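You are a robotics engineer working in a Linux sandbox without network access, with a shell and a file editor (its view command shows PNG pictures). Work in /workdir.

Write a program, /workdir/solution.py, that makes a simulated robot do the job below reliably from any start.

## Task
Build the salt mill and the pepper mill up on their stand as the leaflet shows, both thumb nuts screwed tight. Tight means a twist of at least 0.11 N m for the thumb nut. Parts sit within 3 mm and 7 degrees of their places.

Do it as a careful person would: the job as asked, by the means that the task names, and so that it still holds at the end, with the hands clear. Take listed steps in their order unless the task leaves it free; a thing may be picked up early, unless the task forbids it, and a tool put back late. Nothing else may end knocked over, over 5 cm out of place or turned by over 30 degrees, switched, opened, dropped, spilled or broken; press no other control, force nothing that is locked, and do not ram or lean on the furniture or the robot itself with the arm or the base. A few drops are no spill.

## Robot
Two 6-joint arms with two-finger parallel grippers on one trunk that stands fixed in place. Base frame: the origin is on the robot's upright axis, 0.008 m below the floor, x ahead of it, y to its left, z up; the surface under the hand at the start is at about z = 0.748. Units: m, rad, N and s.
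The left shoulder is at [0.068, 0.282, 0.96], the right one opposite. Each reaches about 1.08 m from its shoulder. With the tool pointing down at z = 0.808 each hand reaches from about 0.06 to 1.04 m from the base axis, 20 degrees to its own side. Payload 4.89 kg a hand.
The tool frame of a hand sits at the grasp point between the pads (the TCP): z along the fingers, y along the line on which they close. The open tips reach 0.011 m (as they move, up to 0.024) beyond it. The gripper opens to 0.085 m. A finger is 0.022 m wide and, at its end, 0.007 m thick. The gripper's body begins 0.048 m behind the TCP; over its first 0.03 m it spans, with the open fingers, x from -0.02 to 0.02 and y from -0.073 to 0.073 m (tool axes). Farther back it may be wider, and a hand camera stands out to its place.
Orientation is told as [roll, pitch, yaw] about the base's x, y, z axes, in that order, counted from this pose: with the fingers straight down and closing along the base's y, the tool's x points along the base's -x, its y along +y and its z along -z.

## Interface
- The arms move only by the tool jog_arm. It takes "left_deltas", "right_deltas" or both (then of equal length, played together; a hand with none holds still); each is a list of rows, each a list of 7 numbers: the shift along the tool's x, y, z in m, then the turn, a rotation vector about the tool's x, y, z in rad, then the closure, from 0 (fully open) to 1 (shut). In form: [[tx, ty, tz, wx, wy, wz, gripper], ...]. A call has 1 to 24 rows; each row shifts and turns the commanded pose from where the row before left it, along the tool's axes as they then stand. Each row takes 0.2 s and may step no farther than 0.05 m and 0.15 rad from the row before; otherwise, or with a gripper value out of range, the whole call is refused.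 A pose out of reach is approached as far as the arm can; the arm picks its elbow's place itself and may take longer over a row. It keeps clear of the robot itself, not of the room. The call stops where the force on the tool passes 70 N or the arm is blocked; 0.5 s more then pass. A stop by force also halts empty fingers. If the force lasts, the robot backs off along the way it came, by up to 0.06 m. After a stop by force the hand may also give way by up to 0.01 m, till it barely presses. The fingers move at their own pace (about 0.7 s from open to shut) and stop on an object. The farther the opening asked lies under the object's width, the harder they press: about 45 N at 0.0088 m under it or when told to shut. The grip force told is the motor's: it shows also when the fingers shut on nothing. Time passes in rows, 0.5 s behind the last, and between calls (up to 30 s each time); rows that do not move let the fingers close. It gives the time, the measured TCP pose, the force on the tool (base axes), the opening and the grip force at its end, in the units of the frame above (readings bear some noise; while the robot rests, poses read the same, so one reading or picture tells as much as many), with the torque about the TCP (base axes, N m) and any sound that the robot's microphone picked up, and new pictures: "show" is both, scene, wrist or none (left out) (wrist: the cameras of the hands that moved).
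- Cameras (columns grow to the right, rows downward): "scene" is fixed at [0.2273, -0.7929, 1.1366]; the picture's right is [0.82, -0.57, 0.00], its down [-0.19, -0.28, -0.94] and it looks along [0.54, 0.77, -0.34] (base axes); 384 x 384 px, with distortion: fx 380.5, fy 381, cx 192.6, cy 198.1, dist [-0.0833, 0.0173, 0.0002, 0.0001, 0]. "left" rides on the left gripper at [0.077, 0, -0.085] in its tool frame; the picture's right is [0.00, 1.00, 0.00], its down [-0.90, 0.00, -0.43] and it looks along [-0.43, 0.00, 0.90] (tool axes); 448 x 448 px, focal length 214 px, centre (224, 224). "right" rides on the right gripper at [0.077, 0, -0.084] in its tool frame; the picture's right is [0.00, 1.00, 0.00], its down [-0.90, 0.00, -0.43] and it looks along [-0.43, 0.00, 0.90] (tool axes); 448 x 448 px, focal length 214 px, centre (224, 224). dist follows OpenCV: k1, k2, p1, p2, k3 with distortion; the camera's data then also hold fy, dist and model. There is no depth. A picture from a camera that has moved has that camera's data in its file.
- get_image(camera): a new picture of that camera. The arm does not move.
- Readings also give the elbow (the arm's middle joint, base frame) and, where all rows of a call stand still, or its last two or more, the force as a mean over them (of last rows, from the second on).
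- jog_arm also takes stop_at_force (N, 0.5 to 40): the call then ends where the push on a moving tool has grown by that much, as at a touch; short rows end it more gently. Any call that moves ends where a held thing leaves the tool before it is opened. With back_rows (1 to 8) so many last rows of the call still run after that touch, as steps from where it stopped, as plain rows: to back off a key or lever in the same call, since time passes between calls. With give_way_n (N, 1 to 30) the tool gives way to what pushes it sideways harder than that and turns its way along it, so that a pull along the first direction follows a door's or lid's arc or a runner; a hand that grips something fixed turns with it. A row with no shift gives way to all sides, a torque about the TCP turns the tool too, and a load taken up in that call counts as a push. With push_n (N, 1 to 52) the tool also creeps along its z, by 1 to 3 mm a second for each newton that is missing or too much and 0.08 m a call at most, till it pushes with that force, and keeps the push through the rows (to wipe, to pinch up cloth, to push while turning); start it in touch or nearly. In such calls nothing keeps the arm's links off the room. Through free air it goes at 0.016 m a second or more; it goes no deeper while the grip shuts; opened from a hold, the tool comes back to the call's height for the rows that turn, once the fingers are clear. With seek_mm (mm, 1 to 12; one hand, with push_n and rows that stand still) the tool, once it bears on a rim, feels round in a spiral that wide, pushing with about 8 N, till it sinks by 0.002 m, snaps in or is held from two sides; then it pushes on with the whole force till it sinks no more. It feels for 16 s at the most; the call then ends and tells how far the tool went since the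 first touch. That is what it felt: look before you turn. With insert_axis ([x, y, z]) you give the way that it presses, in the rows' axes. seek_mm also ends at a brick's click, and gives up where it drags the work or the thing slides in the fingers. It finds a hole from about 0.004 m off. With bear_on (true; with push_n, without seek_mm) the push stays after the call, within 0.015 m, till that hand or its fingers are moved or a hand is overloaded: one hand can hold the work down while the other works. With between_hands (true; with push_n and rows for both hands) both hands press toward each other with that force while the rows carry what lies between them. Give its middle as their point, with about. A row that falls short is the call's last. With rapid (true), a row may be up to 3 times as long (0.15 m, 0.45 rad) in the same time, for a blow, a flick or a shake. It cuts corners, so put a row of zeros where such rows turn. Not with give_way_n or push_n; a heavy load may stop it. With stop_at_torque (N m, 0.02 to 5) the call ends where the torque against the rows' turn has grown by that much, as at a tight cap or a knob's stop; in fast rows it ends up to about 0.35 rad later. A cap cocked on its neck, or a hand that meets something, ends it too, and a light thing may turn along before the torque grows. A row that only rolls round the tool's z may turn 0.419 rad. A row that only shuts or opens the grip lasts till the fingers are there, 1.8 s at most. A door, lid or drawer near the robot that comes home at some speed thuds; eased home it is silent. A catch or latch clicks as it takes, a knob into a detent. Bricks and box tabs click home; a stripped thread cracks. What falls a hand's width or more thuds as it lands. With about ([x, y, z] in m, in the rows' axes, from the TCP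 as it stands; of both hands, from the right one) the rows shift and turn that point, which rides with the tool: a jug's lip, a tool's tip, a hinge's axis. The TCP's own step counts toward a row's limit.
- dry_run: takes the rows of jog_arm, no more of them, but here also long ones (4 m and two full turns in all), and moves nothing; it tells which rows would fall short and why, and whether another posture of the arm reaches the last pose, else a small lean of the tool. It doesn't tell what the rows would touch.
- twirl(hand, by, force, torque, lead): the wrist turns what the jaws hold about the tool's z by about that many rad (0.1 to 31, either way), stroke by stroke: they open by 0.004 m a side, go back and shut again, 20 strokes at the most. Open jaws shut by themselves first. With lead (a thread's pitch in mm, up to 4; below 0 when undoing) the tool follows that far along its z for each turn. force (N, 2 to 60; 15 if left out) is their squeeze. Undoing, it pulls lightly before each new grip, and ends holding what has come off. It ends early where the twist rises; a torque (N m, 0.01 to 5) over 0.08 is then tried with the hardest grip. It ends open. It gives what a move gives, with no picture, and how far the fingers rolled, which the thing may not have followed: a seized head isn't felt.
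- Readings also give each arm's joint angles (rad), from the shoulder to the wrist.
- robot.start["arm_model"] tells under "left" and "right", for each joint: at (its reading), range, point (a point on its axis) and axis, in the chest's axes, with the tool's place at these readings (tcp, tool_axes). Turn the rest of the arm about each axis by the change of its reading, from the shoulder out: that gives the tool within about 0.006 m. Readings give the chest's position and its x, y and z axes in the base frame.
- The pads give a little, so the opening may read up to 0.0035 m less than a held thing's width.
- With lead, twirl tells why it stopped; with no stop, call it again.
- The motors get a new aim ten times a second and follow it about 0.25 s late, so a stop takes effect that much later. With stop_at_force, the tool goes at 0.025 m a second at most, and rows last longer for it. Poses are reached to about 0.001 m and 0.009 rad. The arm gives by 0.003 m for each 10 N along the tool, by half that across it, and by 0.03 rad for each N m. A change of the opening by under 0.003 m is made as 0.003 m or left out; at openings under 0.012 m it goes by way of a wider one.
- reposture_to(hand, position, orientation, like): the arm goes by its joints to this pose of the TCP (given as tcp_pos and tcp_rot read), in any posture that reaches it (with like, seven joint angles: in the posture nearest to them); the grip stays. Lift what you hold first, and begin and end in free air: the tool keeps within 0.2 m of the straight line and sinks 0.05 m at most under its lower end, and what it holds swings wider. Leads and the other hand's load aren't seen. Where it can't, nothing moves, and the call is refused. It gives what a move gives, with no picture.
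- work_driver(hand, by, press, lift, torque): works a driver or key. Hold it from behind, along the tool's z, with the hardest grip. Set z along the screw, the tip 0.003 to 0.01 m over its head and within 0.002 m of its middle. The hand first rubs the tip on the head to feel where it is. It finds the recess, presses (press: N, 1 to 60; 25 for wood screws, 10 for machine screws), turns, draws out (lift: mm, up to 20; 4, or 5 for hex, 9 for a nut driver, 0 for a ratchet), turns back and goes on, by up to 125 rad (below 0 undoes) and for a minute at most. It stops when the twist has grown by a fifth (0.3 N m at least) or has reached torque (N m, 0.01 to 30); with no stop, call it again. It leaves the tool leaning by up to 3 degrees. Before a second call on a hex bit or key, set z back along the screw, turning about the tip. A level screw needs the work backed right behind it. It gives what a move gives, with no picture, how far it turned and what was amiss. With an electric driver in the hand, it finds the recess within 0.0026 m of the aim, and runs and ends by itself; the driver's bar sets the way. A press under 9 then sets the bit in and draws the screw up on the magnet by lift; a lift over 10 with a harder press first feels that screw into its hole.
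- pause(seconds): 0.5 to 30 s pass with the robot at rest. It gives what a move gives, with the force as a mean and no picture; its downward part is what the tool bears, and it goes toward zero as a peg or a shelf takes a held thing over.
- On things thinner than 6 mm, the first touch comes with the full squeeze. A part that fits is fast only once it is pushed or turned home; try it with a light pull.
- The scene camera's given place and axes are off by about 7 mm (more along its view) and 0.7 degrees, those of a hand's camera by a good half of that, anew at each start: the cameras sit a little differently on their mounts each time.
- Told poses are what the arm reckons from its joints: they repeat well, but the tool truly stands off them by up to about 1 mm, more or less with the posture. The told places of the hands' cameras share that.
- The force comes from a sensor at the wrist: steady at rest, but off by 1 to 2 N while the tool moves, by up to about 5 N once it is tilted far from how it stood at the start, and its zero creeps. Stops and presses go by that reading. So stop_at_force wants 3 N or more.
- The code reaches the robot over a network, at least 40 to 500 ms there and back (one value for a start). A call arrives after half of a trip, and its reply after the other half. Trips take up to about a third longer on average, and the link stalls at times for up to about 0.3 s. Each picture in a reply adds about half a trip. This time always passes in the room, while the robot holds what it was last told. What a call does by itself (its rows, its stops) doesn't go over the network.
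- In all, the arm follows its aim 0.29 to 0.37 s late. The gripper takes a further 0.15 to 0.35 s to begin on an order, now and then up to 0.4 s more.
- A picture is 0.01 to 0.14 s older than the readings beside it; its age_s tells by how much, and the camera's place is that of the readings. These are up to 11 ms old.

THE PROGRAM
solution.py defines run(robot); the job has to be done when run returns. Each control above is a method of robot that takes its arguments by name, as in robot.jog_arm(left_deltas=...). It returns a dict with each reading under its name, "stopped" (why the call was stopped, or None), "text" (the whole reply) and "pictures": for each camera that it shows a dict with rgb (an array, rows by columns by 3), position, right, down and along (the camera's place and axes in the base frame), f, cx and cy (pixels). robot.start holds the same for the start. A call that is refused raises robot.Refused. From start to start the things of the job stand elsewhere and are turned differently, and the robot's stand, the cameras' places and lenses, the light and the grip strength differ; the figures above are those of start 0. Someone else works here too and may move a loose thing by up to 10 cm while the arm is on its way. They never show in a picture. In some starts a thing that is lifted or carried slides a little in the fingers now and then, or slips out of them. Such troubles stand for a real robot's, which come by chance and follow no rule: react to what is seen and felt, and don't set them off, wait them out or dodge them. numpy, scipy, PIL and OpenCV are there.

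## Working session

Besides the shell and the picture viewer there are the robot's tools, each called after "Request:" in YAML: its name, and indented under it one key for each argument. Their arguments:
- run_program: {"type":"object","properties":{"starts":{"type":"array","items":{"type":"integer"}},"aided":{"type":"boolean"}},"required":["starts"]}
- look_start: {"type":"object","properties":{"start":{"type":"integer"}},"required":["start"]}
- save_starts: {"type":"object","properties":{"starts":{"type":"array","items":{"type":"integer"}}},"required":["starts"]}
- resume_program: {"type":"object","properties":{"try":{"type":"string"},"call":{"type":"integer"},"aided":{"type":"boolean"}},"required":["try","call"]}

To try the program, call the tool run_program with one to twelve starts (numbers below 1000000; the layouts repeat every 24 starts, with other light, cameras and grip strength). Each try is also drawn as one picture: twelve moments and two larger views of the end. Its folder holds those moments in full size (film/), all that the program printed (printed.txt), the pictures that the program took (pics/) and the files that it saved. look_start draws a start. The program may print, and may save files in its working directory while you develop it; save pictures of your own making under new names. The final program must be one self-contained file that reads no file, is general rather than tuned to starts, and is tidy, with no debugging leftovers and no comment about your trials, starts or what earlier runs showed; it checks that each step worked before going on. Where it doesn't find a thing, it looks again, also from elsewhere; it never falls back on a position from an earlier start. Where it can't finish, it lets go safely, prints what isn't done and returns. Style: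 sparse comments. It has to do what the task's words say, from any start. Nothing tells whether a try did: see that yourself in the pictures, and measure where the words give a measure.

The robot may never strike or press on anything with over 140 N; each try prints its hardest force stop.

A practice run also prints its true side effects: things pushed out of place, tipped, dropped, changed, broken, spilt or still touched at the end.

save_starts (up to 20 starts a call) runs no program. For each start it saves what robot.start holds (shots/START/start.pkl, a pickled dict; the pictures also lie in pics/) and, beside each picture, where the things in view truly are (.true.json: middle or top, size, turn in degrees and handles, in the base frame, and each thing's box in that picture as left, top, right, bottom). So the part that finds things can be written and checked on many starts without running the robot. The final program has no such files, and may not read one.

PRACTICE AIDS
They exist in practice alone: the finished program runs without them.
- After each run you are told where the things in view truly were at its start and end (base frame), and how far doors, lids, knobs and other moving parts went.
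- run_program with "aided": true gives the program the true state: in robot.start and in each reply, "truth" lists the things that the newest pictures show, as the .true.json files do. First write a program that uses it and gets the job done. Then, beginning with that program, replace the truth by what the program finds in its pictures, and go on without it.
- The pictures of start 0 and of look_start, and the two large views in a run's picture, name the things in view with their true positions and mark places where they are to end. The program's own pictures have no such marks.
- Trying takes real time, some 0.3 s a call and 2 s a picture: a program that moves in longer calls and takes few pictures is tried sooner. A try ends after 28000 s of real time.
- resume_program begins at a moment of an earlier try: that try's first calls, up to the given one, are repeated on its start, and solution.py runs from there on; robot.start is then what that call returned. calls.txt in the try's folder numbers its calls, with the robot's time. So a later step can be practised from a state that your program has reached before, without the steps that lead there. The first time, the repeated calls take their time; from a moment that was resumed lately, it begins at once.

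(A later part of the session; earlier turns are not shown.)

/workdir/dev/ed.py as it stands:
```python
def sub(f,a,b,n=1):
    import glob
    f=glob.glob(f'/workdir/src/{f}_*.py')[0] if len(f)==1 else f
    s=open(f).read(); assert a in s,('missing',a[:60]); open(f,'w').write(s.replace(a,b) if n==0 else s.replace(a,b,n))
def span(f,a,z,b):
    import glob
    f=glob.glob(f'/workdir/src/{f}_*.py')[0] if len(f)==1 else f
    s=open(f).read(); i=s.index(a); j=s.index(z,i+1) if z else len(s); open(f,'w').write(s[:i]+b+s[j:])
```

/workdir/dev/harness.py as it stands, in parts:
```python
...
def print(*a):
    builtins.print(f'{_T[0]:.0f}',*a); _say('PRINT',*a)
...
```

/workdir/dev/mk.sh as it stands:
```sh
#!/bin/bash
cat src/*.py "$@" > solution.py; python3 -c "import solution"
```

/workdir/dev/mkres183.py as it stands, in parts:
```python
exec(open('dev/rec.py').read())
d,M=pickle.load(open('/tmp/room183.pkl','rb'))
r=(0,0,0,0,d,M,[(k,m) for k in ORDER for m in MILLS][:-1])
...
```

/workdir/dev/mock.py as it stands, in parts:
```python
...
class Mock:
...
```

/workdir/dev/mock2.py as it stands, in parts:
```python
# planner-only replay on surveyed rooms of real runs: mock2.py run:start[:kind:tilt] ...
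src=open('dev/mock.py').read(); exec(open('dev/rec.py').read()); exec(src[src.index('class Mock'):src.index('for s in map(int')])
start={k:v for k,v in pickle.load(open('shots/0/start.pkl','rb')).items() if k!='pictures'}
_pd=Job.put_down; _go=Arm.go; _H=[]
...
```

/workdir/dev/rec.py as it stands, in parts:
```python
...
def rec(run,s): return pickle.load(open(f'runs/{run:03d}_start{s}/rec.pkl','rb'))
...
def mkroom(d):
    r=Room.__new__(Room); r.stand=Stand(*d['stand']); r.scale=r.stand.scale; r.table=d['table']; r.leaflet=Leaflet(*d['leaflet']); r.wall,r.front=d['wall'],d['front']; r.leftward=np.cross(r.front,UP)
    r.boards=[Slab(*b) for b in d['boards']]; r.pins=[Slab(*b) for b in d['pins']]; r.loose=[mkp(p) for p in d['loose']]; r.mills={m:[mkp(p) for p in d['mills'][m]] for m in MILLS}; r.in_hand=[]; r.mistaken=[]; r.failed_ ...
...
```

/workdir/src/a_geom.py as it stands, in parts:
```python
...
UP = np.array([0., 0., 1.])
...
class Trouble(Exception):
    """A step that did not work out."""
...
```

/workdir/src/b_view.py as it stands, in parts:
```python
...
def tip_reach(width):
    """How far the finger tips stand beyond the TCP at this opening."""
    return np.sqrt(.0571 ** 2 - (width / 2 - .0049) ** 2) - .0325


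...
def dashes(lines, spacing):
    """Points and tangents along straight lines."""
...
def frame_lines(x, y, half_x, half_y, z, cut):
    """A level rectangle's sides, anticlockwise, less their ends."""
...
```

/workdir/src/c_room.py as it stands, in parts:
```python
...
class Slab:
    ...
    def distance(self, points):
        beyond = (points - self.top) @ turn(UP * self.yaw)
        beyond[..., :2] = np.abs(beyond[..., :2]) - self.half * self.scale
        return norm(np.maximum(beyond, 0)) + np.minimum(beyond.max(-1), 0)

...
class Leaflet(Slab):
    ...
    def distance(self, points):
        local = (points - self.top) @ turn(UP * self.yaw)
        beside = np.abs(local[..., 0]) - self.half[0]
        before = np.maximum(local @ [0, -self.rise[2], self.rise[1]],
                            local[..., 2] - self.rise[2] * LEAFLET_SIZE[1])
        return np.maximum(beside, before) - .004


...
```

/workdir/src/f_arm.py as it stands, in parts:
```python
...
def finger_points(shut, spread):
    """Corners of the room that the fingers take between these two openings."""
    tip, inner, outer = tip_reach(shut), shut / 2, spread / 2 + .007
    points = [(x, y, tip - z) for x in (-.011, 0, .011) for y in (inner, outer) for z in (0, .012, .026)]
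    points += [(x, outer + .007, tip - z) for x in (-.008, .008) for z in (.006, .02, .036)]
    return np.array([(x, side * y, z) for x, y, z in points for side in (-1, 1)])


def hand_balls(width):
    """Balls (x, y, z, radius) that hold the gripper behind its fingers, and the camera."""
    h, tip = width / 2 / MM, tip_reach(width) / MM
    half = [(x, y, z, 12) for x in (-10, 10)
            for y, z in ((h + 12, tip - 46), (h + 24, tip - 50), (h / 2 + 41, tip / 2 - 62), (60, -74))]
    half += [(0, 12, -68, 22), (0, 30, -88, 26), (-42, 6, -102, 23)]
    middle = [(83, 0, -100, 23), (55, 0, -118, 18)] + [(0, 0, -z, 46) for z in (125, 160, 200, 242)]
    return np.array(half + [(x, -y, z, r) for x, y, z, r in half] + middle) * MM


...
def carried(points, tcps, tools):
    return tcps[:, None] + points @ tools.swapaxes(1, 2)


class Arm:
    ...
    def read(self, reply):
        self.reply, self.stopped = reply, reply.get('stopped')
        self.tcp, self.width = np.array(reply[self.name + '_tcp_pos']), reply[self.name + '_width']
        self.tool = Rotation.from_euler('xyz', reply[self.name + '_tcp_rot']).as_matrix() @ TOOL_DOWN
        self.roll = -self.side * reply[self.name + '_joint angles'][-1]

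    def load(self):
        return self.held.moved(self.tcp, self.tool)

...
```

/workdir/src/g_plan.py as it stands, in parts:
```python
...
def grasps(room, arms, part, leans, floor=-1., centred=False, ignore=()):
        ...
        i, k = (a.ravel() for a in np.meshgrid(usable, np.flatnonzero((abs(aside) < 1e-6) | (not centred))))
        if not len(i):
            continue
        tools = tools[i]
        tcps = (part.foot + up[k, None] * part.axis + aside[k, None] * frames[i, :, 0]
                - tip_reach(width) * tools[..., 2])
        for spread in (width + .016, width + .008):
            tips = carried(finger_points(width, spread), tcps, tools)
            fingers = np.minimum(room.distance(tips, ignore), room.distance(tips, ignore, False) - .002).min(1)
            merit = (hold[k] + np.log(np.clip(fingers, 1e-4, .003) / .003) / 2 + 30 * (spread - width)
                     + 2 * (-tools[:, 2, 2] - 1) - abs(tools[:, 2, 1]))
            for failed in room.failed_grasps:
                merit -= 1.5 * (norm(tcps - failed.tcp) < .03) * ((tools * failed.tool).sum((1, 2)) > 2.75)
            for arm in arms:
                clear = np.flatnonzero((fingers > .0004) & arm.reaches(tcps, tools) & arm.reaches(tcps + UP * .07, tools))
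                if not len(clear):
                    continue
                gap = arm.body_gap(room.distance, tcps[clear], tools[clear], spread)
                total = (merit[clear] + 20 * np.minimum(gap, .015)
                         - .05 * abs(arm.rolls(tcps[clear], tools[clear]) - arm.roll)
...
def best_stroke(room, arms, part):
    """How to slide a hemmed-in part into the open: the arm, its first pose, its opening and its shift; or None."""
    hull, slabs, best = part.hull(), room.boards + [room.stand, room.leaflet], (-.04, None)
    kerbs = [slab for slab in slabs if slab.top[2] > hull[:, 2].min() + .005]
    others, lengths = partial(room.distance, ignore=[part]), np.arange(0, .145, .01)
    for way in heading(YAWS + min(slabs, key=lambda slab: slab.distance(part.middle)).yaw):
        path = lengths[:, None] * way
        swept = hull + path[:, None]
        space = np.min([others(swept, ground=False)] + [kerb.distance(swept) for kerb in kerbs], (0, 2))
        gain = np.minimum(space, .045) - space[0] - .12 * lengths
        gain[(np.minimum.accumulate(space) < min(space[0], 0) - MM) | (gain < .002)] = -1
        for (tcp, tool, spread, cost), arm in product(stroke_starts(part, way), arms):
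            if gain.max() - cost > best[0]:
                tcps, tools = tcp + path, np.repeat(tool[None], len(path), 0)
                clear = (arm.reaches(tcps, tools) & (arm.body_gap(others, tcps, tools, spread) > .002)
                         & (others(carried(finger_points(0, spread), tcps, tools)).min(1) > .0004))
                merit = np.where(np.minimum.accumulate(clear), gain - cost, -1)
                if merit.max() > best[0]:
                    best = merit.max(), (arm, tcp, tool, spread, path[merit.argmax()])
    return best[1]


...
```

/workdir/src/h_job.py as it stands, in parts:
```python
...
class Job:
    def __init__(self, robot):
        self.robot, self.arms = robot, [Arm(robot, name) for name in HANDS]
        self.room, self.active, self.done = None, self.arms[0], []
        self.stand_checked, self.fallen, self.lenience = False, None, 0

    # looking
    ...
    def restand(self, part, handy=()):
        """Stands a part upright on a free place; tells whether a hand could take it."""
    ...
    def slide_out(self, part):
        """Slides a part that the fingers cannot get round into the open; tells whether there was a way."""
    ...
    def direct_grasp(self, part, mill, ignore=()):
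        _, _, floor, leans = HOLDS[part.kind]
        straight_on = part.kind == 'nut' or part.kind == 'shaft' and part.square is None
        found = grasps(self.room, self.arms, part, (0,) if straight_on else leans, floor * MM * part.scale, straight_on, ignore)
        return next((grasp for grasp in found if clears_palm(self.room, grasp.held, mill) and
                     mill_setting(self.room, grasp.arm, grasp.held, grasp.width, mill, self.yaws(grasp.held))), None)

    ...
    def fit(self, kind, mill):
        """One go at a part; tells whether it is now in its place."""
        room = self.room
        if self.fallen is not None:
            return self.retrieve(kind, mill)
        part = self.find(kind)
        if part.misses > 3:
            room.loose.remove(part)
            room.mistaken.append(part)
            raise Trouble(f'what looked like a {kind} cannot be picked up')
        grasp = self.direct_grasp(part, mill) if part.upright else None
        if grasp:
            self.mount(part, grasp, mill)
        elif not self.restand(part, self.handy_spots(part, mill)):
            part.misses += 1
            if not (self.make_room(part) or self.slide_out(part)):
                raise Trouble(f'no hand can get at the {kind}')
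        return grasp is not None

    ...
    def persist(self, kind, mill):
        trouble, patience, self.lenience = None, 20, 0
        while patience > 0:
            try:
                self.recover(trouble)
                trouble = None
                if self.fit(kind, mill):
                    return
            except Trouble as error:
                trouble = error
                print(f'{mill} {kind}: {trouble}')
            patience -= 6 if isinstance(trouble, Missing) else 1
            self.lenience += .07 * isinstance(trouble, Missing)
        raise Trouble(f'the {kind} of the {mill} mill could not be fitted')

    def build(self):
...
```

```bash
cd /workdir && export OMP_NUM_THREADS=1 && PYTHONPATH=dev python3 - <<'E'
from ed import *
sub('f','''def hand_balls(width):
''','''def kerb_gap(room, shut, spread, tcps, tools):
    """How far the fingers' edges stay from the boards and the stand, whose corners fit between finger_points."""
    tip, inner, outer = tip_reach(shut), shut / 2, spread / 2 + .007
    rims = np.vstack([frame_lines(0, side * (inner + outer) / 2, .011, (outer - inner) / 2, tip, 0) for side in (-1, 1)])
    edges = carried(dashes([*rims, *((corner, corner - UP * .026) for corner in rims[:, 0])], .002)[0], tcps, tools)
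    near = [slab for slab in room.boards + [room.stand] if (slab.distance(tcps) < .07).any()]
    return np.min([slab.distance(edges).min(1) for slab in near] + [np.ones(len(tcps))], 0)


def hand_balls(width):
''')
sub('g','''room.distance(tips, ignore, False) - .002).min(1)
''','''room.distance(tips, ignore, False) - .002).min(1)
            close = (fingers > 0) & (fingers < .01)
            fingers[close] = np.minimum(fingers[close], kerb_gap(room, width, spread, tcps[close], tools[close]))
''')
sub('g','''                         & (others(carried(finger_points(0, spread), tcps, tools)).min(1) > .0004))
''','''                         & (others(carried(finger_points(0, spread), tcps, tools)).min(1) > .0004)
                         & (kerb_gap(room, 0, spread, tcps, tools) > .0004))
''')
sub('h','''        self.stand_checked, self.fallen, self.lenience = False, None, 0
''','''        self.stand_checked, self.fallen, self.lenience, self.touches = False, None, 0, 0
''')
sub('h','''        grasp = self.direct_grasp(part, mill) if part.upright else None
        if grasp:
''','''        if self.touches > 1 and part.square is None:
            self.touches = 0
            if self.slide_out(part):
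                return False
        grasp = self.direct_grasp(part, mill) if part.upright else None
        if grasp:
''')
sub('h','''trouble, patience, self.lenience = None, 20, 0
''','''trouble, patience, self.lenience, self.touches = None, 20, 0, 0
''')
sub('h','''            self.lenience += .07 * isinstance(trouble, Missing)
''','''            self.lenience += .07 * isinstance(trouble, Missing)
            self.touches += isinstance(trouble, Obstructed)
''')
E
cat > /tmp/t.py <<'E'
src=open('dev/mock.py').read(); exec(open('dev/rec.py').read()); exec(src[src.index('class Mock'):src.index('for s in map(int')])
start={k:v for k,v in pickle.load(open('shots/0/start.pkl','rb')).items() if k!='pictures'}
d,M=pickle.load(open('/tmp/room183.pkl','rb')); room=mkroom(d); job=Job(Mock(start)); job.room=room; p=room.loose[0]
print('empty',kerb_gap(room,.02,.03,np.zeros((0,3)),np.zeros((0,3,3))))
def pick(j,part,g):
    print(g.arm.name,'lean',g.lean,'tcp',g.tcp*1e3,'z',g.tool[:,2],'y',g.tool[:,1],'spread',round(g.spread*1e3),'merit',round(g.merit,2),'kerb',kerb_gap(room,g.width,g.spread,g.tcp[None],g.tool[None])*1e3,'held',g.held.middle*1e3)
    room.failed_grasps.append(g); raise Trouble()
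Job.pick=pick
for i in range(2):
    t=time.time()
    try: print(job.restand(p))
    except Trouble: pass
    print(time.time()-t)
t=time.time(); s=best_stroke(room,job.arms,p); print(s and (s[0].name,s[1]*1e3,s[2][:,2],s[2][:,1],s[3],s[4]*1e3),time.time()-t)
E
python3 /tmp/t.py; timeout 500 python3 dev/mock2.py 18:41 17:27 2>&1 | tail -8 | cut -c1-200; cat dev/nudge_mc.py
```

```text
empty []
left lean 2.4 tcp [707.3  216.18 761.33] z [-0.2  -0.1  -0.97] y [ 0.98 -0.05 -0.2 ] spread 38 merit -0.57 kerb [1.06] held [-8.69  0.   21.94]
1.159191608428955
left lean 3.1 tcp [706.87 224.09 758.4 ] z [-0.18 -0.77 -0.61] y [-0.97  0.22  0.  ] spread 38 merit -1.62 kerb [1.31] held [-2.07  0.   25.94]
1.1525723934173584
None 2.818006753921509
18:41 23 714 42 side0.73 bod90R-2>36^12 bod90R-0.8>6^12
17:27 25 792 64 side0.74 bod90L1.7>56^21 bod90L-0.8>6^13 gui31R-0.35>3^8 hea16R0>5^6
# Monte Carlo: parts dropped against walls / on the stand; can they be grasped, if need be after nudges?
exec(open('dev/rec.py').read())
class Rb: start=pickle.load(open('shots/0/start.pkl','rb'))
seed=int(sys.argv[1]); rng=np.random.default_rng(seed); files=sorted(glob.glob('data/room*_*.pk')); t00=time.time()
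while time.time()-t00<float(sys.argv[2]):
    f=files[rng.integers(len(files))]; room=mkroom(pickle.load(open(f,'rb'))); j=Job(Rb); j.room=room
    k=int(rng.integers(8)); kind=ORDER[k]
    for m in MILLS: room.mills[m]=[room.home(x,m) for x in ORDER[:k]]
    room.loose=[p for p in room.loose if ORDER.index(p.kind)>k]
    for p in room.loose: p.rating=1
    where=rng.choice(sys.argv[3:] or ['stand','stand','board','leaflet','top'])
    for _ in range(300):
        sh=SHAPES[kind]; t=sh.tilts[1] if rng.random()<.6 or kind=='shaft' else rng.choice(sh.tilts)
        slab={'stand':room.stand,'top':room.stand,'leaflet':room.leaflet,'board':room.boards[rng.integers(len(room.boards))]}[where]
        side=3 if where=='leaflet' else rng.integers(4); out=heading(slab.yaw+side*np.pi/2); along=np.cross(UP,out)
        a=slab.yaw+side*np.pi/2+np.pi/2*rng.choice([-1,1])+rng.normal()*.3 if where!='top' else rng.uniform(0,6.3)
        axis=heading(a)*np.sin(t)+UP*np.cos(t); p=Part(kind,np.zeros(3),axis,room.scale)
        if where=='top': p.middle=slab.to_base([rng.uniform(-.09,.09),rng.uniform(-.05,.05),0])+UP*sh.rest_height(axis)*p.scale
        else:
            p.middle=slab.top+out*(slab.half[side%2]*slab.scale-(p.hull()@out).min()+rng.uniform(0,.006))+along*rng.uniform(-1,1)*slab.half[1-side%2]*slab.scale
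            p.middle[2]=room.table+sh.rest_height(axis)*p.scale
        if all(q.distance(p.hull()).min()>0 and p.distance(q.hull()).min()>0 for q in room.things()) and not any(s.distance(p.hull()).min()<-.001 for s in room.boards+[room.stand]): break
    else: continue
    room.loose.append(p); j.pick=lambda *a:None; j.put_down=lambda a:None
    def ok(): return bool(p.upright and j.direct_grasp(p,'salt') or j.restand(p))
    res=[]; 
    for n in range(4):
        if ok(): res.append('OK'); break
        near=[o for o in room.loose if o is not p and o.distance(p.hull()).min()-o.height/2<.02]
        if near: room.loose.remove(near[0]); res.append('room'); continue
        t0=time.time(); s=best_stroke(room,j.arms,p)
        if s is None: res.append(f'NONE {f[9:-3]} st{(p.middle-room.stand.top)@turn(UP*room.stand.yaw)*1e3} {[round(float(s.distance(p.hull()).min())*1e3) for s in room.boards+[room.stand,room.leaflet]]}'); break
        res.append(f'{"d" if s[3] else "n"}{norm(s[4])*1e3:.0f}/{np.arccos(-s[2][2,2].clip(-1,1)):.1f}/{time.time()-t0:.1f}s'); p.middle=p.middle+s[4]
        p.middle[2]=room.ground(p.middle[None,:2])[0,2]+p.shape.rest_height(p.axis)*p.scale
    print(kind,where,round(np.degrees(t)),*res,flush=True)
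```

```bash
cd /workdir && export OMP_NUM_THREADS=1 && sed -i 's/j.put_down=lambda a:None/j.put_down=lambda *a:None/' dev/nudge_mc.py && sed "s/^class Rb/kerb_gap=lambda room,a,b,t,o:np.ones(len(t))\nclass Rb/" dev/nudge_mc.py > /tmp/mc_old.py && (python3 dev/nudge_mc.py 5 540 stand stand board top > /tmp/mc_new.txt 2>&1 & python3 /tmp/mc_old.py 5 540 stand stand board top > /tmp/mc_old.txt 2>&1; wait); n=$(wc -l < /tmp/mc_new.txt); echo $n; for f in new old; do echo $f $(head -$n /tmp/mc_$f.txt | grep -c "OK$") $(head -$n /tmp/mc_$f.txt | grep -c "/.*OK$"); done; grep -v "OK$" /tmp/mc_new.txt | cut -c1-150; echo; head -$n /tmp/mc_old.txt | grep -v "OK$" | cut -c1-150
```

```text
96
new 87 27
old 87 25
spring stand 90 room room NONE 16_0 st[-40.25  69.3  -15.79] [94, 155, 1, 97]
bush top 90 d20/0.4/5.2s room room d20/0.0/2.7s
spring board 90 d50/0.8/3.1s room NONE 18_33 st[-311.71  148.56  -14.85] [45, 387, 225, 42]
bush stand 90 NONE 19_51 st[112.81  22.26 -12.7 ] [7, 278, 1, 140]
ring top 108 n30/0.8/16.8s n30/1.0/14.1s NONE 18_38 st[  6.3  -57.28   0.04] [133, 147, -16, 141]
nut board 90 NONE 18_34 st[-91.77  89.43 -10.56] [6, 243, 17, 86]
shaft stand 94 NONE 18_34 st[-32.89  76.8  -13.61] [3, 124, 5, 63]
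head board 90 d70/0.4/0.8s NONE 18_31 st[332.59 205.07   3.83] [439, 53, 248, 45]
spring stand 90 NONE 22_83 st[114.6   -2.5  -16.07] [232, 5, 5, 171]

spring stand 90 room room NONE 16_0 st[-40.25  69.3  -15.79] [94, 155, 1, 97]
bush top 90 d20/0.4/4.1s room room d20/0.0/1.9s
spring board 90 d50/0.8/2.1s room NONE 18_33 st[-311.71  148.56  -14.85] [45, 387, 225, 42]
bush stand 90 NONE 19_51 st[112.81  22.26 -12.7 ] [7, 278, 1, 140]
ring top 108 n30/0.8/12.3s n30/1.0/10.3s NONE 18_38 st[  6.3  -57.28   0.04] [133, 147, -16, 141]
nut board 90 NONE 18_34 st[-91.77  89.43 -10.56] [6, 243, 17, 86]
shaft stand 94 NONE 18_34 st[-32.89  76.8  -13.61] [3, 124, 5, 63]
head board 90 d70/0.4/0.7s NONE 18_31 st[332.59 205.07   3.83] [439, 53, 248, 45]
spring stand 90 NONE 22_83 st[114.6   -2.5  -16.07] [232, 5, 5, 171]
```

```bash
cd /workdir && export OMP_NUM_THREADS=1 && dev/mk.sh dev/harness.py dev/resume.py
```

```text
(no output)
```

Request:
resume_program:
  try: "033_start183"
  call: 523

```text
start 183: the program ran to its end; ended at 1435 s after 76 calls; force stops 0; side effects: none; picture: runs/035_start183/film.png
truly, at the start (base frame, m): slate mill stand middle [0.673, 0.102, 0.743], turned -146.0 degrees; white burr shaft middle [0.704, 0.328, 0.808], turned -91.0 degrees; white burr ring middle [0.662, -0.127, 0.751], turned -86.0 degrees; coil spring middle [0.74, 0.404, 0.752], turned -20.0 degrees; red bush middle [0.554, 0.242, 0.747], turned -67.0 degrees; pale mill body middle [0.524, 0.428, 0.783], turned 107.0 degrees; black shaft guide middle [0.792, 0.37, 0.737], turned 163.0 degrees; pale mill head middle [0.652, -0.061, 0.758], turned 111.0 degrees; grey burr shaft middle [0.742, -0.124, 0.808], turned -86.0 degrees; grey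 burr ring middle [0.58, 0.318, 0.751], turned -95.0 degrees; coil spring middle [0.607, -0.158, 0.752], turned -54.0 degrees; red bush middle [0.651, -0.279, 0.735], turned 173.0 degrees; dark mill body middle [0.828, -0.256, 0.753], turned 61.0 degrees; black shaft guide middle [0.57, -0.053, 0.748], turned -130.0 degrees; dark mill head middle [0.619, 0.529, 0.747], turned 113.0 degrees; thumb nut middle [0.669, 0.2, 0.739], turned -142.0 degrees
truly, at the end (base frame, m): slate mill stand middle [0.673, 0.102, 0.743], turned -147.0 degrees; pale mill body middle [0.714, 0.129, 0.793], turned 77.0 degrees; pale mill head middle [0.714, 0.129, 0.852], turned 140.0 degrees; dark mill body middle [0.632, 0.076, 0.793], turned 121.0 degrees; dark mill head middle [0.632, 0.076, 0.852], turned 70.0 degrees; thumb nut middle [0.632, 0.075, 0.877], turned -32.0 degrees; thumb nut middle [0.714, 0.129, 0.877], turned -9.0 degrees; left mill board middle [0.628, 0.339, 0.74], turned -91.0 degrees
1435 Both mills are built and their nuts are tight.
```

```bash
cd /workdir && export OMP_NUM_THREADS=1 && grep -h "pick\|twirl\|set at" runs/035_start183/log.txt | cut -c1-170; dev/mk.sh && cp -r src bak/src036 && cp solution.py bak/solution036.py && md5sum solution.py && wc -l solution.py && grep -c "pickle\|open(\|harness" solution.py; head -16 solution.py
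```

```text
1141   pick left lean 2.4 tilt 0.23 merit -0.48 held [-8.7 -0.  21.9]
1168   set at [485.5  36.3 811.5]
1178   pick left lean 2.2 tilt 0.94 merit -0.16 held [-5.3 -0.  22. ]
1205   set at [501.3  27.8 806. ]
1218   pick left lean 0.6 tilt 0.97 merit -0.11 held [-5.2  0.  18.5]
1248   set at [515.5  32.1 807.2]
1258   pick left lean 0 tilt 0.0 merit 1.18 held [ 0.  0. 19.]
1339   twirl 17.453 None [0.632, 0.0752, 0.8997]
1402   twirl 15.708 None [0.6325, 0.0753, 0.8995]
1427   twirl 2.321 the twist at the wrist rose to the torque asked for [0.632, 0.0763, 0.8998]
c9179903b69f118a5f8c5317b669825a  solution.py
2016 solution.py
0
import copy
from collections import namedtuple
from functools import partial
from itertools import product

import cv2
import numpy as np
from scipy import ndimage
from scipy.spatial.transform import Rotation

MM = 1e-3
UP = np.array([0., 0., 1.])
YAWS = np.arange(24) * np.pi / 12
HANDS = ('left', 'right')
TOOL_DOWN = np.diag([-1., 1., -1.])
```

Request:
run_program:
  starts: [189,190,191,192,193,194,195,196,197,198,199,200]

```text
start 189: the program ran to its end; ended at 1349 s after 468 calls; force stops 0; side effects: none; picture: runs/036_start189/film.png
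truly, at the start (base frame, m): slate mill stand middle [0.684, 0.076, 0.749], turned -88.0 degrees; white burr shaft middle [0.758, 0.336, 0.816], turned -89.0 degrees; white burr ring middle [0.69, -0.132, 0.757], turned 172.0 degrees; coil spring middle [0.806, 0.324, 0.746], turned 93.0 degrees; red bush middle [0.792, 0.472, 0.744], turned -1.0 degrees; pale mill body middle [0.864, 0.394, 0.759], turned 90.0 degrees; black shaft guide middle [0.534, 0.397, 0.743], turned 175.0 degrees; pale mill head middle [0.618, -0.206, 0.764], turned 159.0 degrees; grey burr shaft middle [0.76, -0.167, 0.816], turned -90.0 degrees; grey burr ring middle [0.666, 0.359, 0.757], turned 13.0 degrees; coil spring middle [0.774, 0.212, 0.746], turned 14.0 degrees; red bush middle [0.552, 0.129, 0.741], turned 29.0 degrees; dark mill body middle [0.793, 0.015, 0.779], turned 121.0 degrees; black shaft guide middle [0.52, 0.066, 0.743], turned 37.0 degrees; dark mill head middle [0.695, 0.242, 0.764], turned -178.0 degrees; thumb nut middle [0.837, 0.456, 0.745], turned 38.0 degrees
truly, at the end (base frame, m): slate mill stand middle [0.684, 0.076, 0.749], turned -88.0 degrees; pale mill body middle [0.682, 0.127, 0.801], turned -120.0 degrees; pale mill head middle [0.682, 0.127, 0.862], turned -171.0 degrees; dark mill body middle [0.685, 0.025, 0.801], turned 124.0 degrees; dark mill head middle [0.686, 0.026, 0.862], turned -176.0 degrees; thumb nut middle [0.686, 0.025, 0.888], turned 74.0 degrees; thumb nut middle [0.682, 0.127, 0.888], turned 32.0 degrees
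Both mills are built and their nuts are tight.

start 190: the program ran to its end; ended at 1193 s after 428 calls; force stops 0; side effects: none; picture: runs/036_start190/film.png
truly, at the start (base frame, m): slate mill stand middle [0.794, -0.051, 0.757], turned 147.0 degrees; white burr shaft middle [0.889, 0.144, 0.825], turned -105.0 degrees; white burr ring middle [0.71, -0.277, 0.765], turned -31.0 degrees; coil spring middle [0.756, 0.204, 0.766], turned 143.0 degrees; red bush middle [0.863, 0.345, 0.749], turned 71.0 degrees; pale mill body middle [0.984, 0.28, 0.787], turned 118.0 degrees; black shaft guide middle [0.739, 0.274, 0.763], turned -72.0 degrees; pale mill head middle [0.664, -0.45, 0.761], turned 105.0 degrees; grey burr shaft middle [0.768, -0.32, 0.825], turned -105.0 degrees; grey burr ring middle [0.824, 0.179, 0.765], turned 77.0 degrees; coil spring middle [0.713, -0.168, 0.754], turned -76.0 degrees; red bush middle [0.544, -0.016, 0.749], turned -112.0 degrees; dark mill body middle [0.814, -0.445, 0.787], turned 144.0 degrees; black shaft guide middle [0.557, -0.355, 0.763], turned 43.0 degrees; dark mill head middle [0.677, 0.295, 0.761], turned 172.0 degrees; thumb nut middle [0.905, 0.299, 0.753], turned -15.0 degrees
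truly, at the end (base frame, m): slate mill stand middle [0.794, -0.051, 0.757], turned 147.0 degrees; white burr ring middle [0.838, -0.079, 0.772], turned -15.0 degrees; pale mill body middle [0.838, -0.079, 0.81], turned 164.0 degrees; pale mill head middle [0.838, -0.079, 0.872], turned 137.0 degrees; dark mill body middle [0.751, -0.022, 0.81], turned 179.0 degrees; dark mill head middle [0.752, -0.023, 0.872], turned 160.0 degrees; thumb nut middle [0.751, -0.022, 0.898], turned -139.0 degrees; thumb nut middle [0.838, -0.079, 0.898], turned -27.0 degrees
Both mills are built and their nuts are tight.

start 191: the program ran to its end; ended at 2020 s after 704 calls; force stops 0; side effects: none; picture: runs/036_start191/film.png
truly, at the start (base frame, m): slate mill stand middle [0.793, 0.057, 0.744], turned 98.0 degrees; white burr shaft middle [0.764, 0.316, 0.81], turned -70.0 degrees; white burr ring middle [0.842, -0.189, 0.752], turned -73.0 degrees; coil spring middle [0.736, 0.233, 0.753], turned -47.0 degrees; red bush middle [0.674, 0.053, 0.736], turned -62.0 degrees; pale mill body middle [0.776, 0.383, 0.785], turned -126.0 degrees; black shaft guide middle [0.654, 0.192, 0.75], turned -68.0 degrees; pale mill head middle [0.876, -0.29, 0.759], turned 73.0 degrees; grey burr shaft middle [0.921, -0.167, 0.81], turned -73.0 degrees; grey burr ring middle [0.693, 0.341, 0.752], turned -106.0 degrees; coil spring middle [0.662, 0.013, 0.741], turned 164.0 degrees; red bush middle [0.728, -0.08, 0.736], turned -56.0 degrees; dark mill body middle [1.028, -0.302, 0.754], turned -127.0 degrees; black shaft guide middle [0.758, -0.215, 0.75], turned 136.0 degrees; dark mill head middle [0.563, 0.386, 0.755], turned 154.0 degrees; thumb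 nut middle [0.864, 0.385, 0.74], turned 178.0 degrees
truly, at the end (base frame, m): slate mill stand middle [0.793, 0.057, 0.744], turned 98.0 degrees; white burr ring middle [0.801, 0.007, 0.759], turned 16.0 degrees; pale mill body middle [0.801, 0.007, 0.795], turned -140.0 degrees; pale mill head middle [0.801, 0.007, 0.855], turned 92.0 degrees; dark mill body middle [0.786, 0.106, 0.795], turned 32.0 degrees; dark mill head middle [0.787, 0.106, 0.855], turned 111.0 degrees; thumb nut middle [0.787, 0.106, 0.88], turned -30.0 degrees; thumb nut middle [0.8, 0.007, 0.88], turned 22.0 degrees
salt ring: the fingers closed to 0 mm, which is not the width of the ring
salt head: the head slipped out of the fingers
salt nut: the nut slipped out of the fingers
Both mills are built and their nuts are tight.

start 192: the program ran to its end; ended at 1286 s after 523 calls; force stops 0; side effects: none; picture: runs/036_start192/film.png
truly, at the start (base frame, m): slate mill stand middle [0.753, -0.1, 0.762], turned -88.0 degrees; white burr shaft middle [0.789, 0.155, 0.831], turned -78.0 degrees; white burr ring middle [0.785, -0.321, 0.77], turned 92.0 degrees; coil spring middle [0.748, 0.267, 0.771], turned 138.0 degrees; red bush middle [0.499, -0.07, 0.753], turned 81.0 degrees; pale mill body middle [0.87, -0.059, 0.792], turned -5.0 degrees; black shaft guide middle [0.556, 0.181, 0.755], turned -23.0 degrees; pale mill head middle [0.678, -0.426, 0.775], turned -158.0 degrees; grey burr shaft middle [0.886, -0.329, 0.831], turned -87.0 degrees; grey burr ring middle [0.705, 0.134, 0.77], turned -78.0 degrees; coil spring middle [0.633, -0.061, 0.759], turned 87.0 degrees; red bush middle [0.476, -0.355, 0.753], turned -67.0 degrees; dark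 mill body middle [0.882, -0.134, 0.792], turned 178.0 degrees; black shaft guide middle [0.726, -0.359, 0.768], turned 116.0 degrees; dark mill head middle [0.705, 0.056, 0.778], turned -133.0 degrees; thumb nut middle [0.864, 0.303, 0.757], turned -147.0 degrees
truly, at the end (base frame, m): slate mill stand middle [0.753, -0.1, 0.762], turned -88.0 degrees; white burr ring middle [0.752, -0.047, 0.777], turned 93.0 degrees; pale mill body middle [0.752, -0.047, 0.816], turned 10.0 degrees; pale mill head middle [0.751, -0.047, 0.878], turned -133.0 degrees; grey burr ring middle [0.754, -0.153, 0.777], turned -89.0 degrees; dark mill body middle [0.754, -0.153, 0.816], turned 167.0 degrees; dark mill head middle [0.755, -0.153, 0.878], turned 66.0 degrees; thumb nut middle [0.754, -0.152, 0.905], turned -76.0 degrees; thumb nut middle [0.751, -0.047, 0.905], turned 90.0 degrees
pepper nut: the nut slipped out of the fingers
pepper nut: the fingers closed to 19 mm, which is not the width of the nut
pepper nut: the nut slipped out of the fingers
Both mills are built and their nuts are tight.

start 193: the program ran to its end; ended at 1870 s after 775 calls; force stops 0; side effects: none; picture: runs/036_start193/film.png
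truly, at the start (base frame, m): slate mill stand middle [0.608, 0.017, 0.755], turned -92.0 degrees; white burr shaft middle [0.752, 0.271, 0.823], turned -92.0 degrees; white burr ring middle [0.621, -0.229, 0.764], turned -93.0 degrees; coil spring middle [0.53, 0.358, 0.753], turned 76.0 degrees; red bush middle [0.621, 0.195, 0.759], turned 23.0 degrees; pale mill body middle [0.503, 0.279, 0.786], turned -4.0 degrees; black shaft guide middle [0.838, 0.291, 0.749], turned 110.0 degrees; pale mill head middle [0.49, -0.182, 0.766], turned 64.0 degrees; grey burr shaft middle [0.705, -0.235, 0.823], turned -93.0 degrees; grey burr ring middle [0.679, 0.264, 0.764], turned 147.0 degrees; coil spring middle [0.691, -0.103, 0.747], turned -6.0 degrees; red bush middle [0.734, -0.117, 0.747], turned 81.0 degrees; dark mill body middle [0.697, -0.356, 0.797], turned 162.0 degrees; black shaft guide middle [0.555, -0.233, 0.761], turned 79.0 degrees; dark mill head middle [0.718, 0.186, 0.771], turned 57.0 degrees; thumb nut middle [0.783, 0.199, 0.763], turned 64.0 degrees
truly, at the end (base frame, m): slate mill stand middle [0.608, 0.017, 0.755], turned -92.0 degrees; pale mill body middle [0.61, 0.068, 0.808], turned -34.0 degrees; pale mill head middle [0.61, 0.068, 0.87], turned -166.0 degrees; grey burr ring middle [0.605, -0.035, 0.771], turned 90.0 degrees; dark mill body middle [0.605, -0.035, 0.808], turned -166.0 degrees; dark mill head middle [0.606, -0.035, 0.87], turned 58.0 degrees; thumb nut middle [0.61, 0.068, 0.896], turned -131.0 degrees; thumb nut middle [0.606, -0.035, 0.896], turned -126.0 degrees; right mill board middle [0.625, -0.241, 0.752], turned -93.0 degrees
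salt shaft: the shaft did not go on
salt shaft: the shaft found no peg
pepper ring: the ring is not where it was seen
salt nut: the nut is not where it was seen
Both mills are built and their nuts are tight.

start 194: the program ran to its end; ended at 1424 s after 517 calls; force stops 0; side effects: none; picture: runs/036_start194/film.png
truly, at the start (base frame, m): slate mill stand middle [0.745, -0.127, 0.757], turned -102.0 degrees; white burr shaft middle [0.932, 0.111, 0.824], turned -105.0 degrees; white burr ring middle [0.708, -0.373, 0.765], turned -69.0 degrees; coil spring middle [0.678, -0.05, 0.754], turned -22.0 degrees; red bush middle [0.674, 0.162, 0.749], turned -157.0 degrees; pale mill body middle [0.938, 0.168, 0.798], turned -84.0 degrees; black shaft guide middle [0.769, 0.303, 0.751], turned 111.0 degrees; pale mill head middle [0.731, -0.523, 0.767], turned -72.0 degrees; grey burr shaft middle [0.777, -0.388, 0.824], turned -105.0 degrees; grey burr ring middle [0.791, 0.107, 0.765], turned 80.0 degrees; coil spring middle [0.852, -0.246, 0.754], turned -140.0 degrees; red bush middle [0.622, -0.438, 0.761], turned -87.0 degrees; dark mill body middle [0.657, -0.251, 0.798], turned 98.0 degrees; black shaft guide middle [0.803, -0.504, 0.753], turned -34.0 degrees; dark mill head middle [0.88, -0.093, 0.761], turned 113.0 degrees; thumb nut middle [0.948, 0.056, 0.764], turned -117.0 degrees
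truly, at the end (base frame, m): slate mill stand middle [0.745, -0.127, 0.757], turned -102.0 degrees; pale mill body middle [0.756, -0.077, 0.809], turned -77.0 degrees; pale mill head middle [0.757, -0.077, 0.87], turned 2.0 degrees; dark mill body middle [0.735, -0.177, 0.809], turned 39.0 degrees; dark mill head middle [0.735, -0.177, 0.87], turned 116.0 degrees; thumb nut middle [0.735, -0.177, 0.896], turned -122.0 degrees; thumb nut middle [0.756, -0.077, 0.896], turned 88.0 degrees
salt bush: the bush is not where it was seen
Both mills are built and their nuts are tight.

start 195: the program ran to its end; ended at 1512 s after 592 calls; force stops 0; side effects: none; picture: runs/036_start195/film.png
truly, at the start (base frame, m): slate mill stand middle [0.759, -0.02, 0.753], turned -82.0 degrees; white burr shaft middle [0.776, 0.27, 0.822], turned -79.0 degrees; white burr ring middle [0.764, -0.244, 0.761], turned 69.0 degrees; coil spring middle [0.606, 0.22, 0.762], turned -125.0 degrees; red bush middle [0.848, 0.105, 0.745], turned -162.0 degrees; pale mill body middle [0.897, 0.311, 0.764], turned 108.0 degrees; black shaft guide middle [0.688, 0.407, 0.747], turned -117.0 degrees; pale mill head middle [0.688, -0.367, 0.763], turned 86.0 degrees; grey burr shaft middle [0.886, -0.233, 0.822], turned -76.0 degrees; grey burr ring middle [0.674, 0.276, 0.761], turned -4.0 degrees; coil spring middle [0.91, -0.101, 0.75], turned 53.0 degrees; red bush middle [0.877, 0.038, 0.745], turned 155.0 degrees; dark mill body middle [0.97, -0.286, 0.784], turned -87.0 degrees; black shaft guide middle [0.887, -0.378, 0.753], turned 97.0 degrees; dark mill head middle [0.617, 0.007, 0.757], turned 171.0 degrees; thumb nut middle [0.551, 0.26, 0.75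], turned -80.0 degrees
truly, at the end (base frame, m): slate mill stand middle [0.759, -0.02, 0.753], turned -82.0 degrees; pale mill body middle [0.752, 0.032, 0.807], turned 173.0 degrees; pale mill head middle [0.751, 0.032, 0.87], turned 122.0 degrees; dark mill body middle [0.767, -0.072, 0.807], turned -71.0 degrees; dark mill head middle [0.767, -0.072, 0.87], turned 157.0 degrees; thumb nut middle [0.767, -0.072, 0.897], turned -81.0 degrees; thumb nut middle [0.751, 0.032, 0.897], turned -163.0 degrees
salt spring: the spring is not where it was seen
Both mills are built and their nuts are tight.

start 196: the program ran to its end; ended at 1288 s after 512 calls; force stops 0; side effects: none; picture: runs/036_start196/film.png
truly, at the start (base frame, m): slate mill stand middle [0.703, -0.114, 0.76], turned 178.0 degrees; white burr shaft middle [0.819, 0.161, 0.826], turned -114.0 degrees; white burr ring middle [0.653, -0.301, 0.768], turned -101.0 degrees; coil spring middle [0.675, 0.148, 0.769], turned 131.0 degrees; red bush middle [0.717, 0.013, 0.752], turned 78.0 degrees; pale mill body middle [0.887, 0.228, 0.801], turned 172.0 degrees; black shaft guide middle [0.71, 0.358, 0.757], turned 71.0 degrees; pale mill head middle [0.794, -0.26, 0.773], turned 49.0 degrees; grey burr shaft middle [0.734, -0.319, 0.826], turned -101.0 degrees; grey burr ring middle [0.734, 0.214, 0.768], turned 158.0 degrees; coil spring middle [0.627, -0.222, 0.769], turned 148.0 degrees; red bush middle [0.439, -0.285, 0.752], turned 95.0 degrees; dark mill body middle [0.549, -0.356, 0.801], turned 152.0 degrees; black shaft guide middle [0.478, -0.356, 0.754], turned 11.0 degrees; dark mill head middle [0.822, 0.309, 0.771], turned -96.0 degrees; thumb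 nut middle [0.539, 0.014, 0.756], turned 91.0 degrees
truly, at the end (base frame, m): slate mill stand middle [0.703, -0.114, 0.76], turned 178.0 degrees; white burr ring middle [0.754, -0.116, 0.775], turned -147.0 degrees; pale mill body middle [0.754, -0.116, 0.812], turned 159.0 degrees; pale mill head middle [0.754, -0.116, 0.872], turned 105.0 degrees; grey burr ring middle [0.653, -0.112, 0.775], turned 143.0 degrees; dark mill body middle [0.654, -0.112, 0.812], turned -177.0 degrees; dark mill head middle [0.654, -0.112, 0.872], turned -117.0 degrees; thumb nut middle [0.754, -0.116, 0.898], turned 13.0 degrees; thumb nut middle [0.653, -0.112, 0.898], turned 139.0 degrees; right mill board middle [0.656, -0.314, 0.757], turned -101.0 degrees
salt ring: the ring is not where it was seen
Both mills are built and their nuts are tight.

start 197: the program ran to its end; ended at 1410 s after 576 calls; force stops 0; side effects: none; picture: runs/036_start197/film.png
truly, at the start (base frame, m): slate mill stand middle [0.693, -0.02, 0.759], turned -101.0 degrees; white burr shaft middle [0.758, 0.198, 0.825], turned -95.0 degrees; white burr ring middle [0.586, -0.25, 0.767], turned -167.0 degrees; coil spring middle [0.559, -0.009, 0.757], turned 5.0 degrees; red bush middle [0.475, -0.048, 0.751], turned -116.0 degrees; pale mill body middle [0.637, 0.141, 0.8], turned -106.0 degrees; black shaft guide middle [0.842, 0.256, 0.753], turned 11.0 degrees; pale mill head middle [0.774, -0.432, 0.763], turned 92.0 degrees; grey burr shaft middle [0.714, -0.268, 0.825], turned -96.0 degrees; grey burr ring middle [0.677, 0.203, 0.767], turned -95.0 degrees; coil spring middle [0.687, -0.432, 0.757], turned 122.0 degrees; dark mill body middle [0.588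, -0.343, 0.8], turned 6.0 degrees; black shaft guide middle [0.722, -0.159, 0.76], turned -19.0 degrees; dark mill head middle [0.561, 0.272, 0.771], turned 161.0 degrees; thumb nut middle [0.78, 0.348, 0.755], turned -108.0 degrees; thumb nut middle [0.569, 0.034, 0.755], turned -110.0 degrees
truly, at the end (base frame, m): slate mill stand middle [0.693, -0.02, 0.759], turned -101.0 degrees; pale mill body middle [0.703, 0.029, 0.81], turned -133.0 degrees; pale mill head middle [0.703, 0.028, 0.87], turned 108.0 degrees; dark mill body middle [0.683, -0.069, 0.81], turned 36.0 degrees; dark mill head middle [0.683, -0.069, 0.87], turned 105.0 degrees; thumb nut middle [0.684, -0.069, 0.895], turned -34.0 degrees; thumb nut middle [0.703, 0.028, 0.895], turned -2.0 degrees; right mill board middle [0.636, -0.27, 0.756], turned -96.0 degrees
pepper body: the body is not where it was seen
pepper head: the head slipped out of the fingers
Both mills are built and their nuts are tight.

start 198: the program ran to its end; ended at 1289 s after 450 calls; force stops 0; side effects: none; picture: runs/036_start198/film.png
truly, at the start (base frame, m): slate mill stand middle [0.657, -0.017, 0.761], turned -87.0 degrees; white burr shaft middle [0.732, 0.226, 0.835], turned -87.0 degrees; white burr ring middle [0.647, -0.271, 0.77], turned -164.0 degrees; coil spring middle [0.569, 0.064, 0.758], turned 54.0 degrees; red bush middle [0.504, 0.027, 0.752], turned 33.0 degrees; pale mill body middle [0.468, 0.239, 0.794], turned 64.0 degrees; black shaft guide middle [0.8, 0.245, 0.754], turned 136.0 degrees; pale mill head middle [0.826, -0.337, 0.772], turned 20.0 degrees; grey burr shaft middle [0.755, -0.252, 0.835], turned -87.0 degrees; grey burr ring middle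 [0.693, 0.283, 0.77], turned 178.0 degrees; coil spring middle [0.711, -0.151, 0.771], turned 90.0 degrees; red bush middle [0.482, -0.286, 0.752], turned -47.0 degrees; dark mill body middle [0.553, -0.302, 0.807], turned 85.0 degrees; black shaft guide middle [0.527, -0.226, 0.762], turned -73.0 degrees; dark mill head middle [0.669, 0.399, 0.765], turned -112.0 degrees; thumb nut middle [0.724, 0.121, 0.769], turned -62.0 degrees
truly, at the end (base frame, m): slate mill stand middle [0.657, -0.017, 0.761], turned -87.0 degrees; pale mill body middle [0.655, 0.039, 0.819], turned 49.0 degrees; pale mill head middle [0.655, 0.039, 0.886], turned -13.0 degrees; dark mill body middle [0.659, -0.074, 0.819], turned 102.0 degrees; dark mill head middle [0.659, -0.074, 0.886], turned -156.0 degrees; thumb nut middle [0.66, -0.073, 0.915], turned -2.0 degrees
Both mills are built and their nuts are tight.

start 199: the program ran to its end; ended at 1385 s after 484 calls; force stops 0; side effects: none; picture: runs/036_start199/film.png
truly, at the start (base frame, m): slate mill stand middle [0.771, -0.005, 0.761], turned -77.0 degrees; white burr shaft middle [0.812, 0.24, 0.833], turned -78.0 degrees; white burr ring middle [0.819, -0.31, 0.77], turned 112.0 degrees; coil spring middle [0.886, 0.113, 0.759], turned 148.0 degrees; red bush middle [0.637, -0.087, 0.753], turned 123.0 degrees; pale mill body middle [0.653, 0.015, 0.793], turned 148.0 degrees; black shaft guide middle [0.866, 0.317, 0.755], turned 140.0 degrees; pale mill head middle [0.906, -0.39, 0.772], turned -57.0 degrees; grey burr shaft middle [0.889, -0.231, 0.833], turned -63.0 degrees; grey burr ring middle [0.742, 0.281, 0.77], turned 25.0 degrees; coil spring middle [0.839, -0.143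, 0.771], turned 67.0 degrees; red bush middle [0.86, 0.013, 0.753], turned -97.0 degrees; dark mill body middle [0.929, -0.31, 0.806], turned -63.0 degrees; black shaft guide middle [0.797, -0.187, 0.768], turned -119.0 degrees; dark mill head middle [0.609, 0.34, 0.775], turned 72.0 degrees; thumb nut middle [0.712, 0.387, 0.757], turned -162.0 degrees
truly, at the end (base frame, m): slate mill stand middle [0.771, -0.005, 0.761], turned -77.0 degrees; white burr ring middle [0.76, 0.048, 0.777], turned -37.0 degrees; pale mill body middle [0.759, 0.048, 0.817], turned 119.0 degrees; pale mill head middle [0.759, 0.048, 0.881], turned -28.0 degrees; dark mill body middle [0.783, -0.057, 0.817], turned -47.0 degrees; dark mill head middle [0.783, -0.058, 0.881], turned 33.0 degrees; thumb nut middle [0.784, -0.058, 0.909], turned 130.0 degrees; thumb nut middle [0.759, 0.047, 0.909], turned 31.0 degrees
Both mills are built and their nuts are tight.

start 200: the program ran to its end; ended at 1530 s after 570 calls; force stops 0; side effects: none; picture: runs/036_start200/film.png
truly, at the start (base frame, m): slate mill stand middle [0.688, -0.033, 0.764], turned -87.0 degrees; white burr shaft middle [0.733, 0.211, 0.837], turned -84.0 degrees; white burr ring middle [0.724, -0.288, 0.773], turned -83.0 degrees; coil spring middle [0.769, 0.091, 0.762], turned 149.0 degrees; red bush middle [0.591, 0.15, 0.769], turned -138.0 degrees; pale mill body middle [0.742, 0.43, 0.775], turned -168.0 degrees; black shaft guide middle [0.471, 0.271, 0.758], turned 63.0 degrees; pale mill head middle [0.618, -0.239, 0.781], turned -65.0 degrees; grey burr shaft middle [0.804, -0.278, 0.837], turned -83.0 degrees; grey burr ring middle [0.649, 0.155, 0.773], turned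 -94.0 degrees; coil spring middle [0.516, -0.042, 0.762], turned -163.0 degrees; red bush middle [0.481, -0.002, 0.756], turned 167.0 degrees; dark mill body middle [0.883, -0.355, 0.797], turned -13.0 degrees; black shaft guide middle [0.619, -0.354, 0.771], turned 156.0 degrees; dark mill head middle [0.564, 0.294, 0.781], turned -17.0 degrees; thumb nut middle [0.808, 0.129, 0.762], turned -76.0 degrees
truly, at the end (base frame, m): slate mill stand middle [0.688, -0.033, 0.764], turned -87.0 degrees; white burr ring middle [0.686, 0.022, 0.781], turned -82.0 degrees; pale mill body middle [0.685, 0.022, 0.821], turned -147.0 degrees; pale mill head middle [0.686, 0.021, 0.887], turned -44.0 degrees; grey burr ring middle [0.69, -0.088, 0.781], turned -59.0 degrees; dark mill body middle [0.69, -0.088, 0.821], turned 1.0 degrees; dark mill head middle [0.69, -0.088, 0.887], turned -46.0 degrees; thumb nut middle [0.69, -0.089, 0.915], turned 154.0 degrees; thumb nut middle [0.685, 0.022, 0.915], turned -72.0 degrees
pepper spring: the spring is not where it was seen
salt body: the body slipped out of the fingers
Both mills are built and their nuts are tight.
```

```bash
cd /workdir && md5sum solution.py runs/036_start198/solution.py && python3 - <<'E'
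import cv2,numpy as np,glob,os
T=[]
for s in range(189,201):
    im=cv2.imread(sorted(glob.glob(f'runs/036_start{s}/film/*.png'))[-1]); h,w=im.shape[:2]
    im=cv2.resize(im[int(.25*h):int(.8*h),int(.25*w):int(.8*w)],(320,320),interpolation=cv2.INTER_CUBIC); im=(255*(im/255.)**.75).astype(np.uint8)
    cv2.putText(im,str(s),(3,16),0,.6,(0,255,255),1); T.append(im)
cv2.imwrite('m.png',np.vstack([np.hstack(T[i:i+4]) for i in (0,4,8)]))
E
grep twirl runs/036_start198/calls.txt; grep -n "#" solution.py | grep -v -- "-----" | cut -c1-150
```

```text
c9179903b69f118a5f8c5317b669825a  solution.py
c9179903b69f118a5f8c5317b669825a  runs/036_start198/solution.py
419 980.4 s twirl
420 1043.5 s twirl
421 1080.8 s twirl
444 1192.5 s twirl
445 1256.2 s twirl
446 1281.7 s twirl
702:# Tints against the stand's slate; where there are two, the salt mill's comes first.
1016:        thorough = kind == 'shaft'  # any straight edge passes for a shaft at first sight
1272:# Width, stretches of the side to hold, lowest point for the fingers when fitting (all mm), and leans for fitting.
1279:# Half width (x) and face (z) of the palm and of the wrist behind it.
1492:    # looking
1690:    # handling
1937:            # A spring is hard to see on its shaft; the bush will feel whether it is there.
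```

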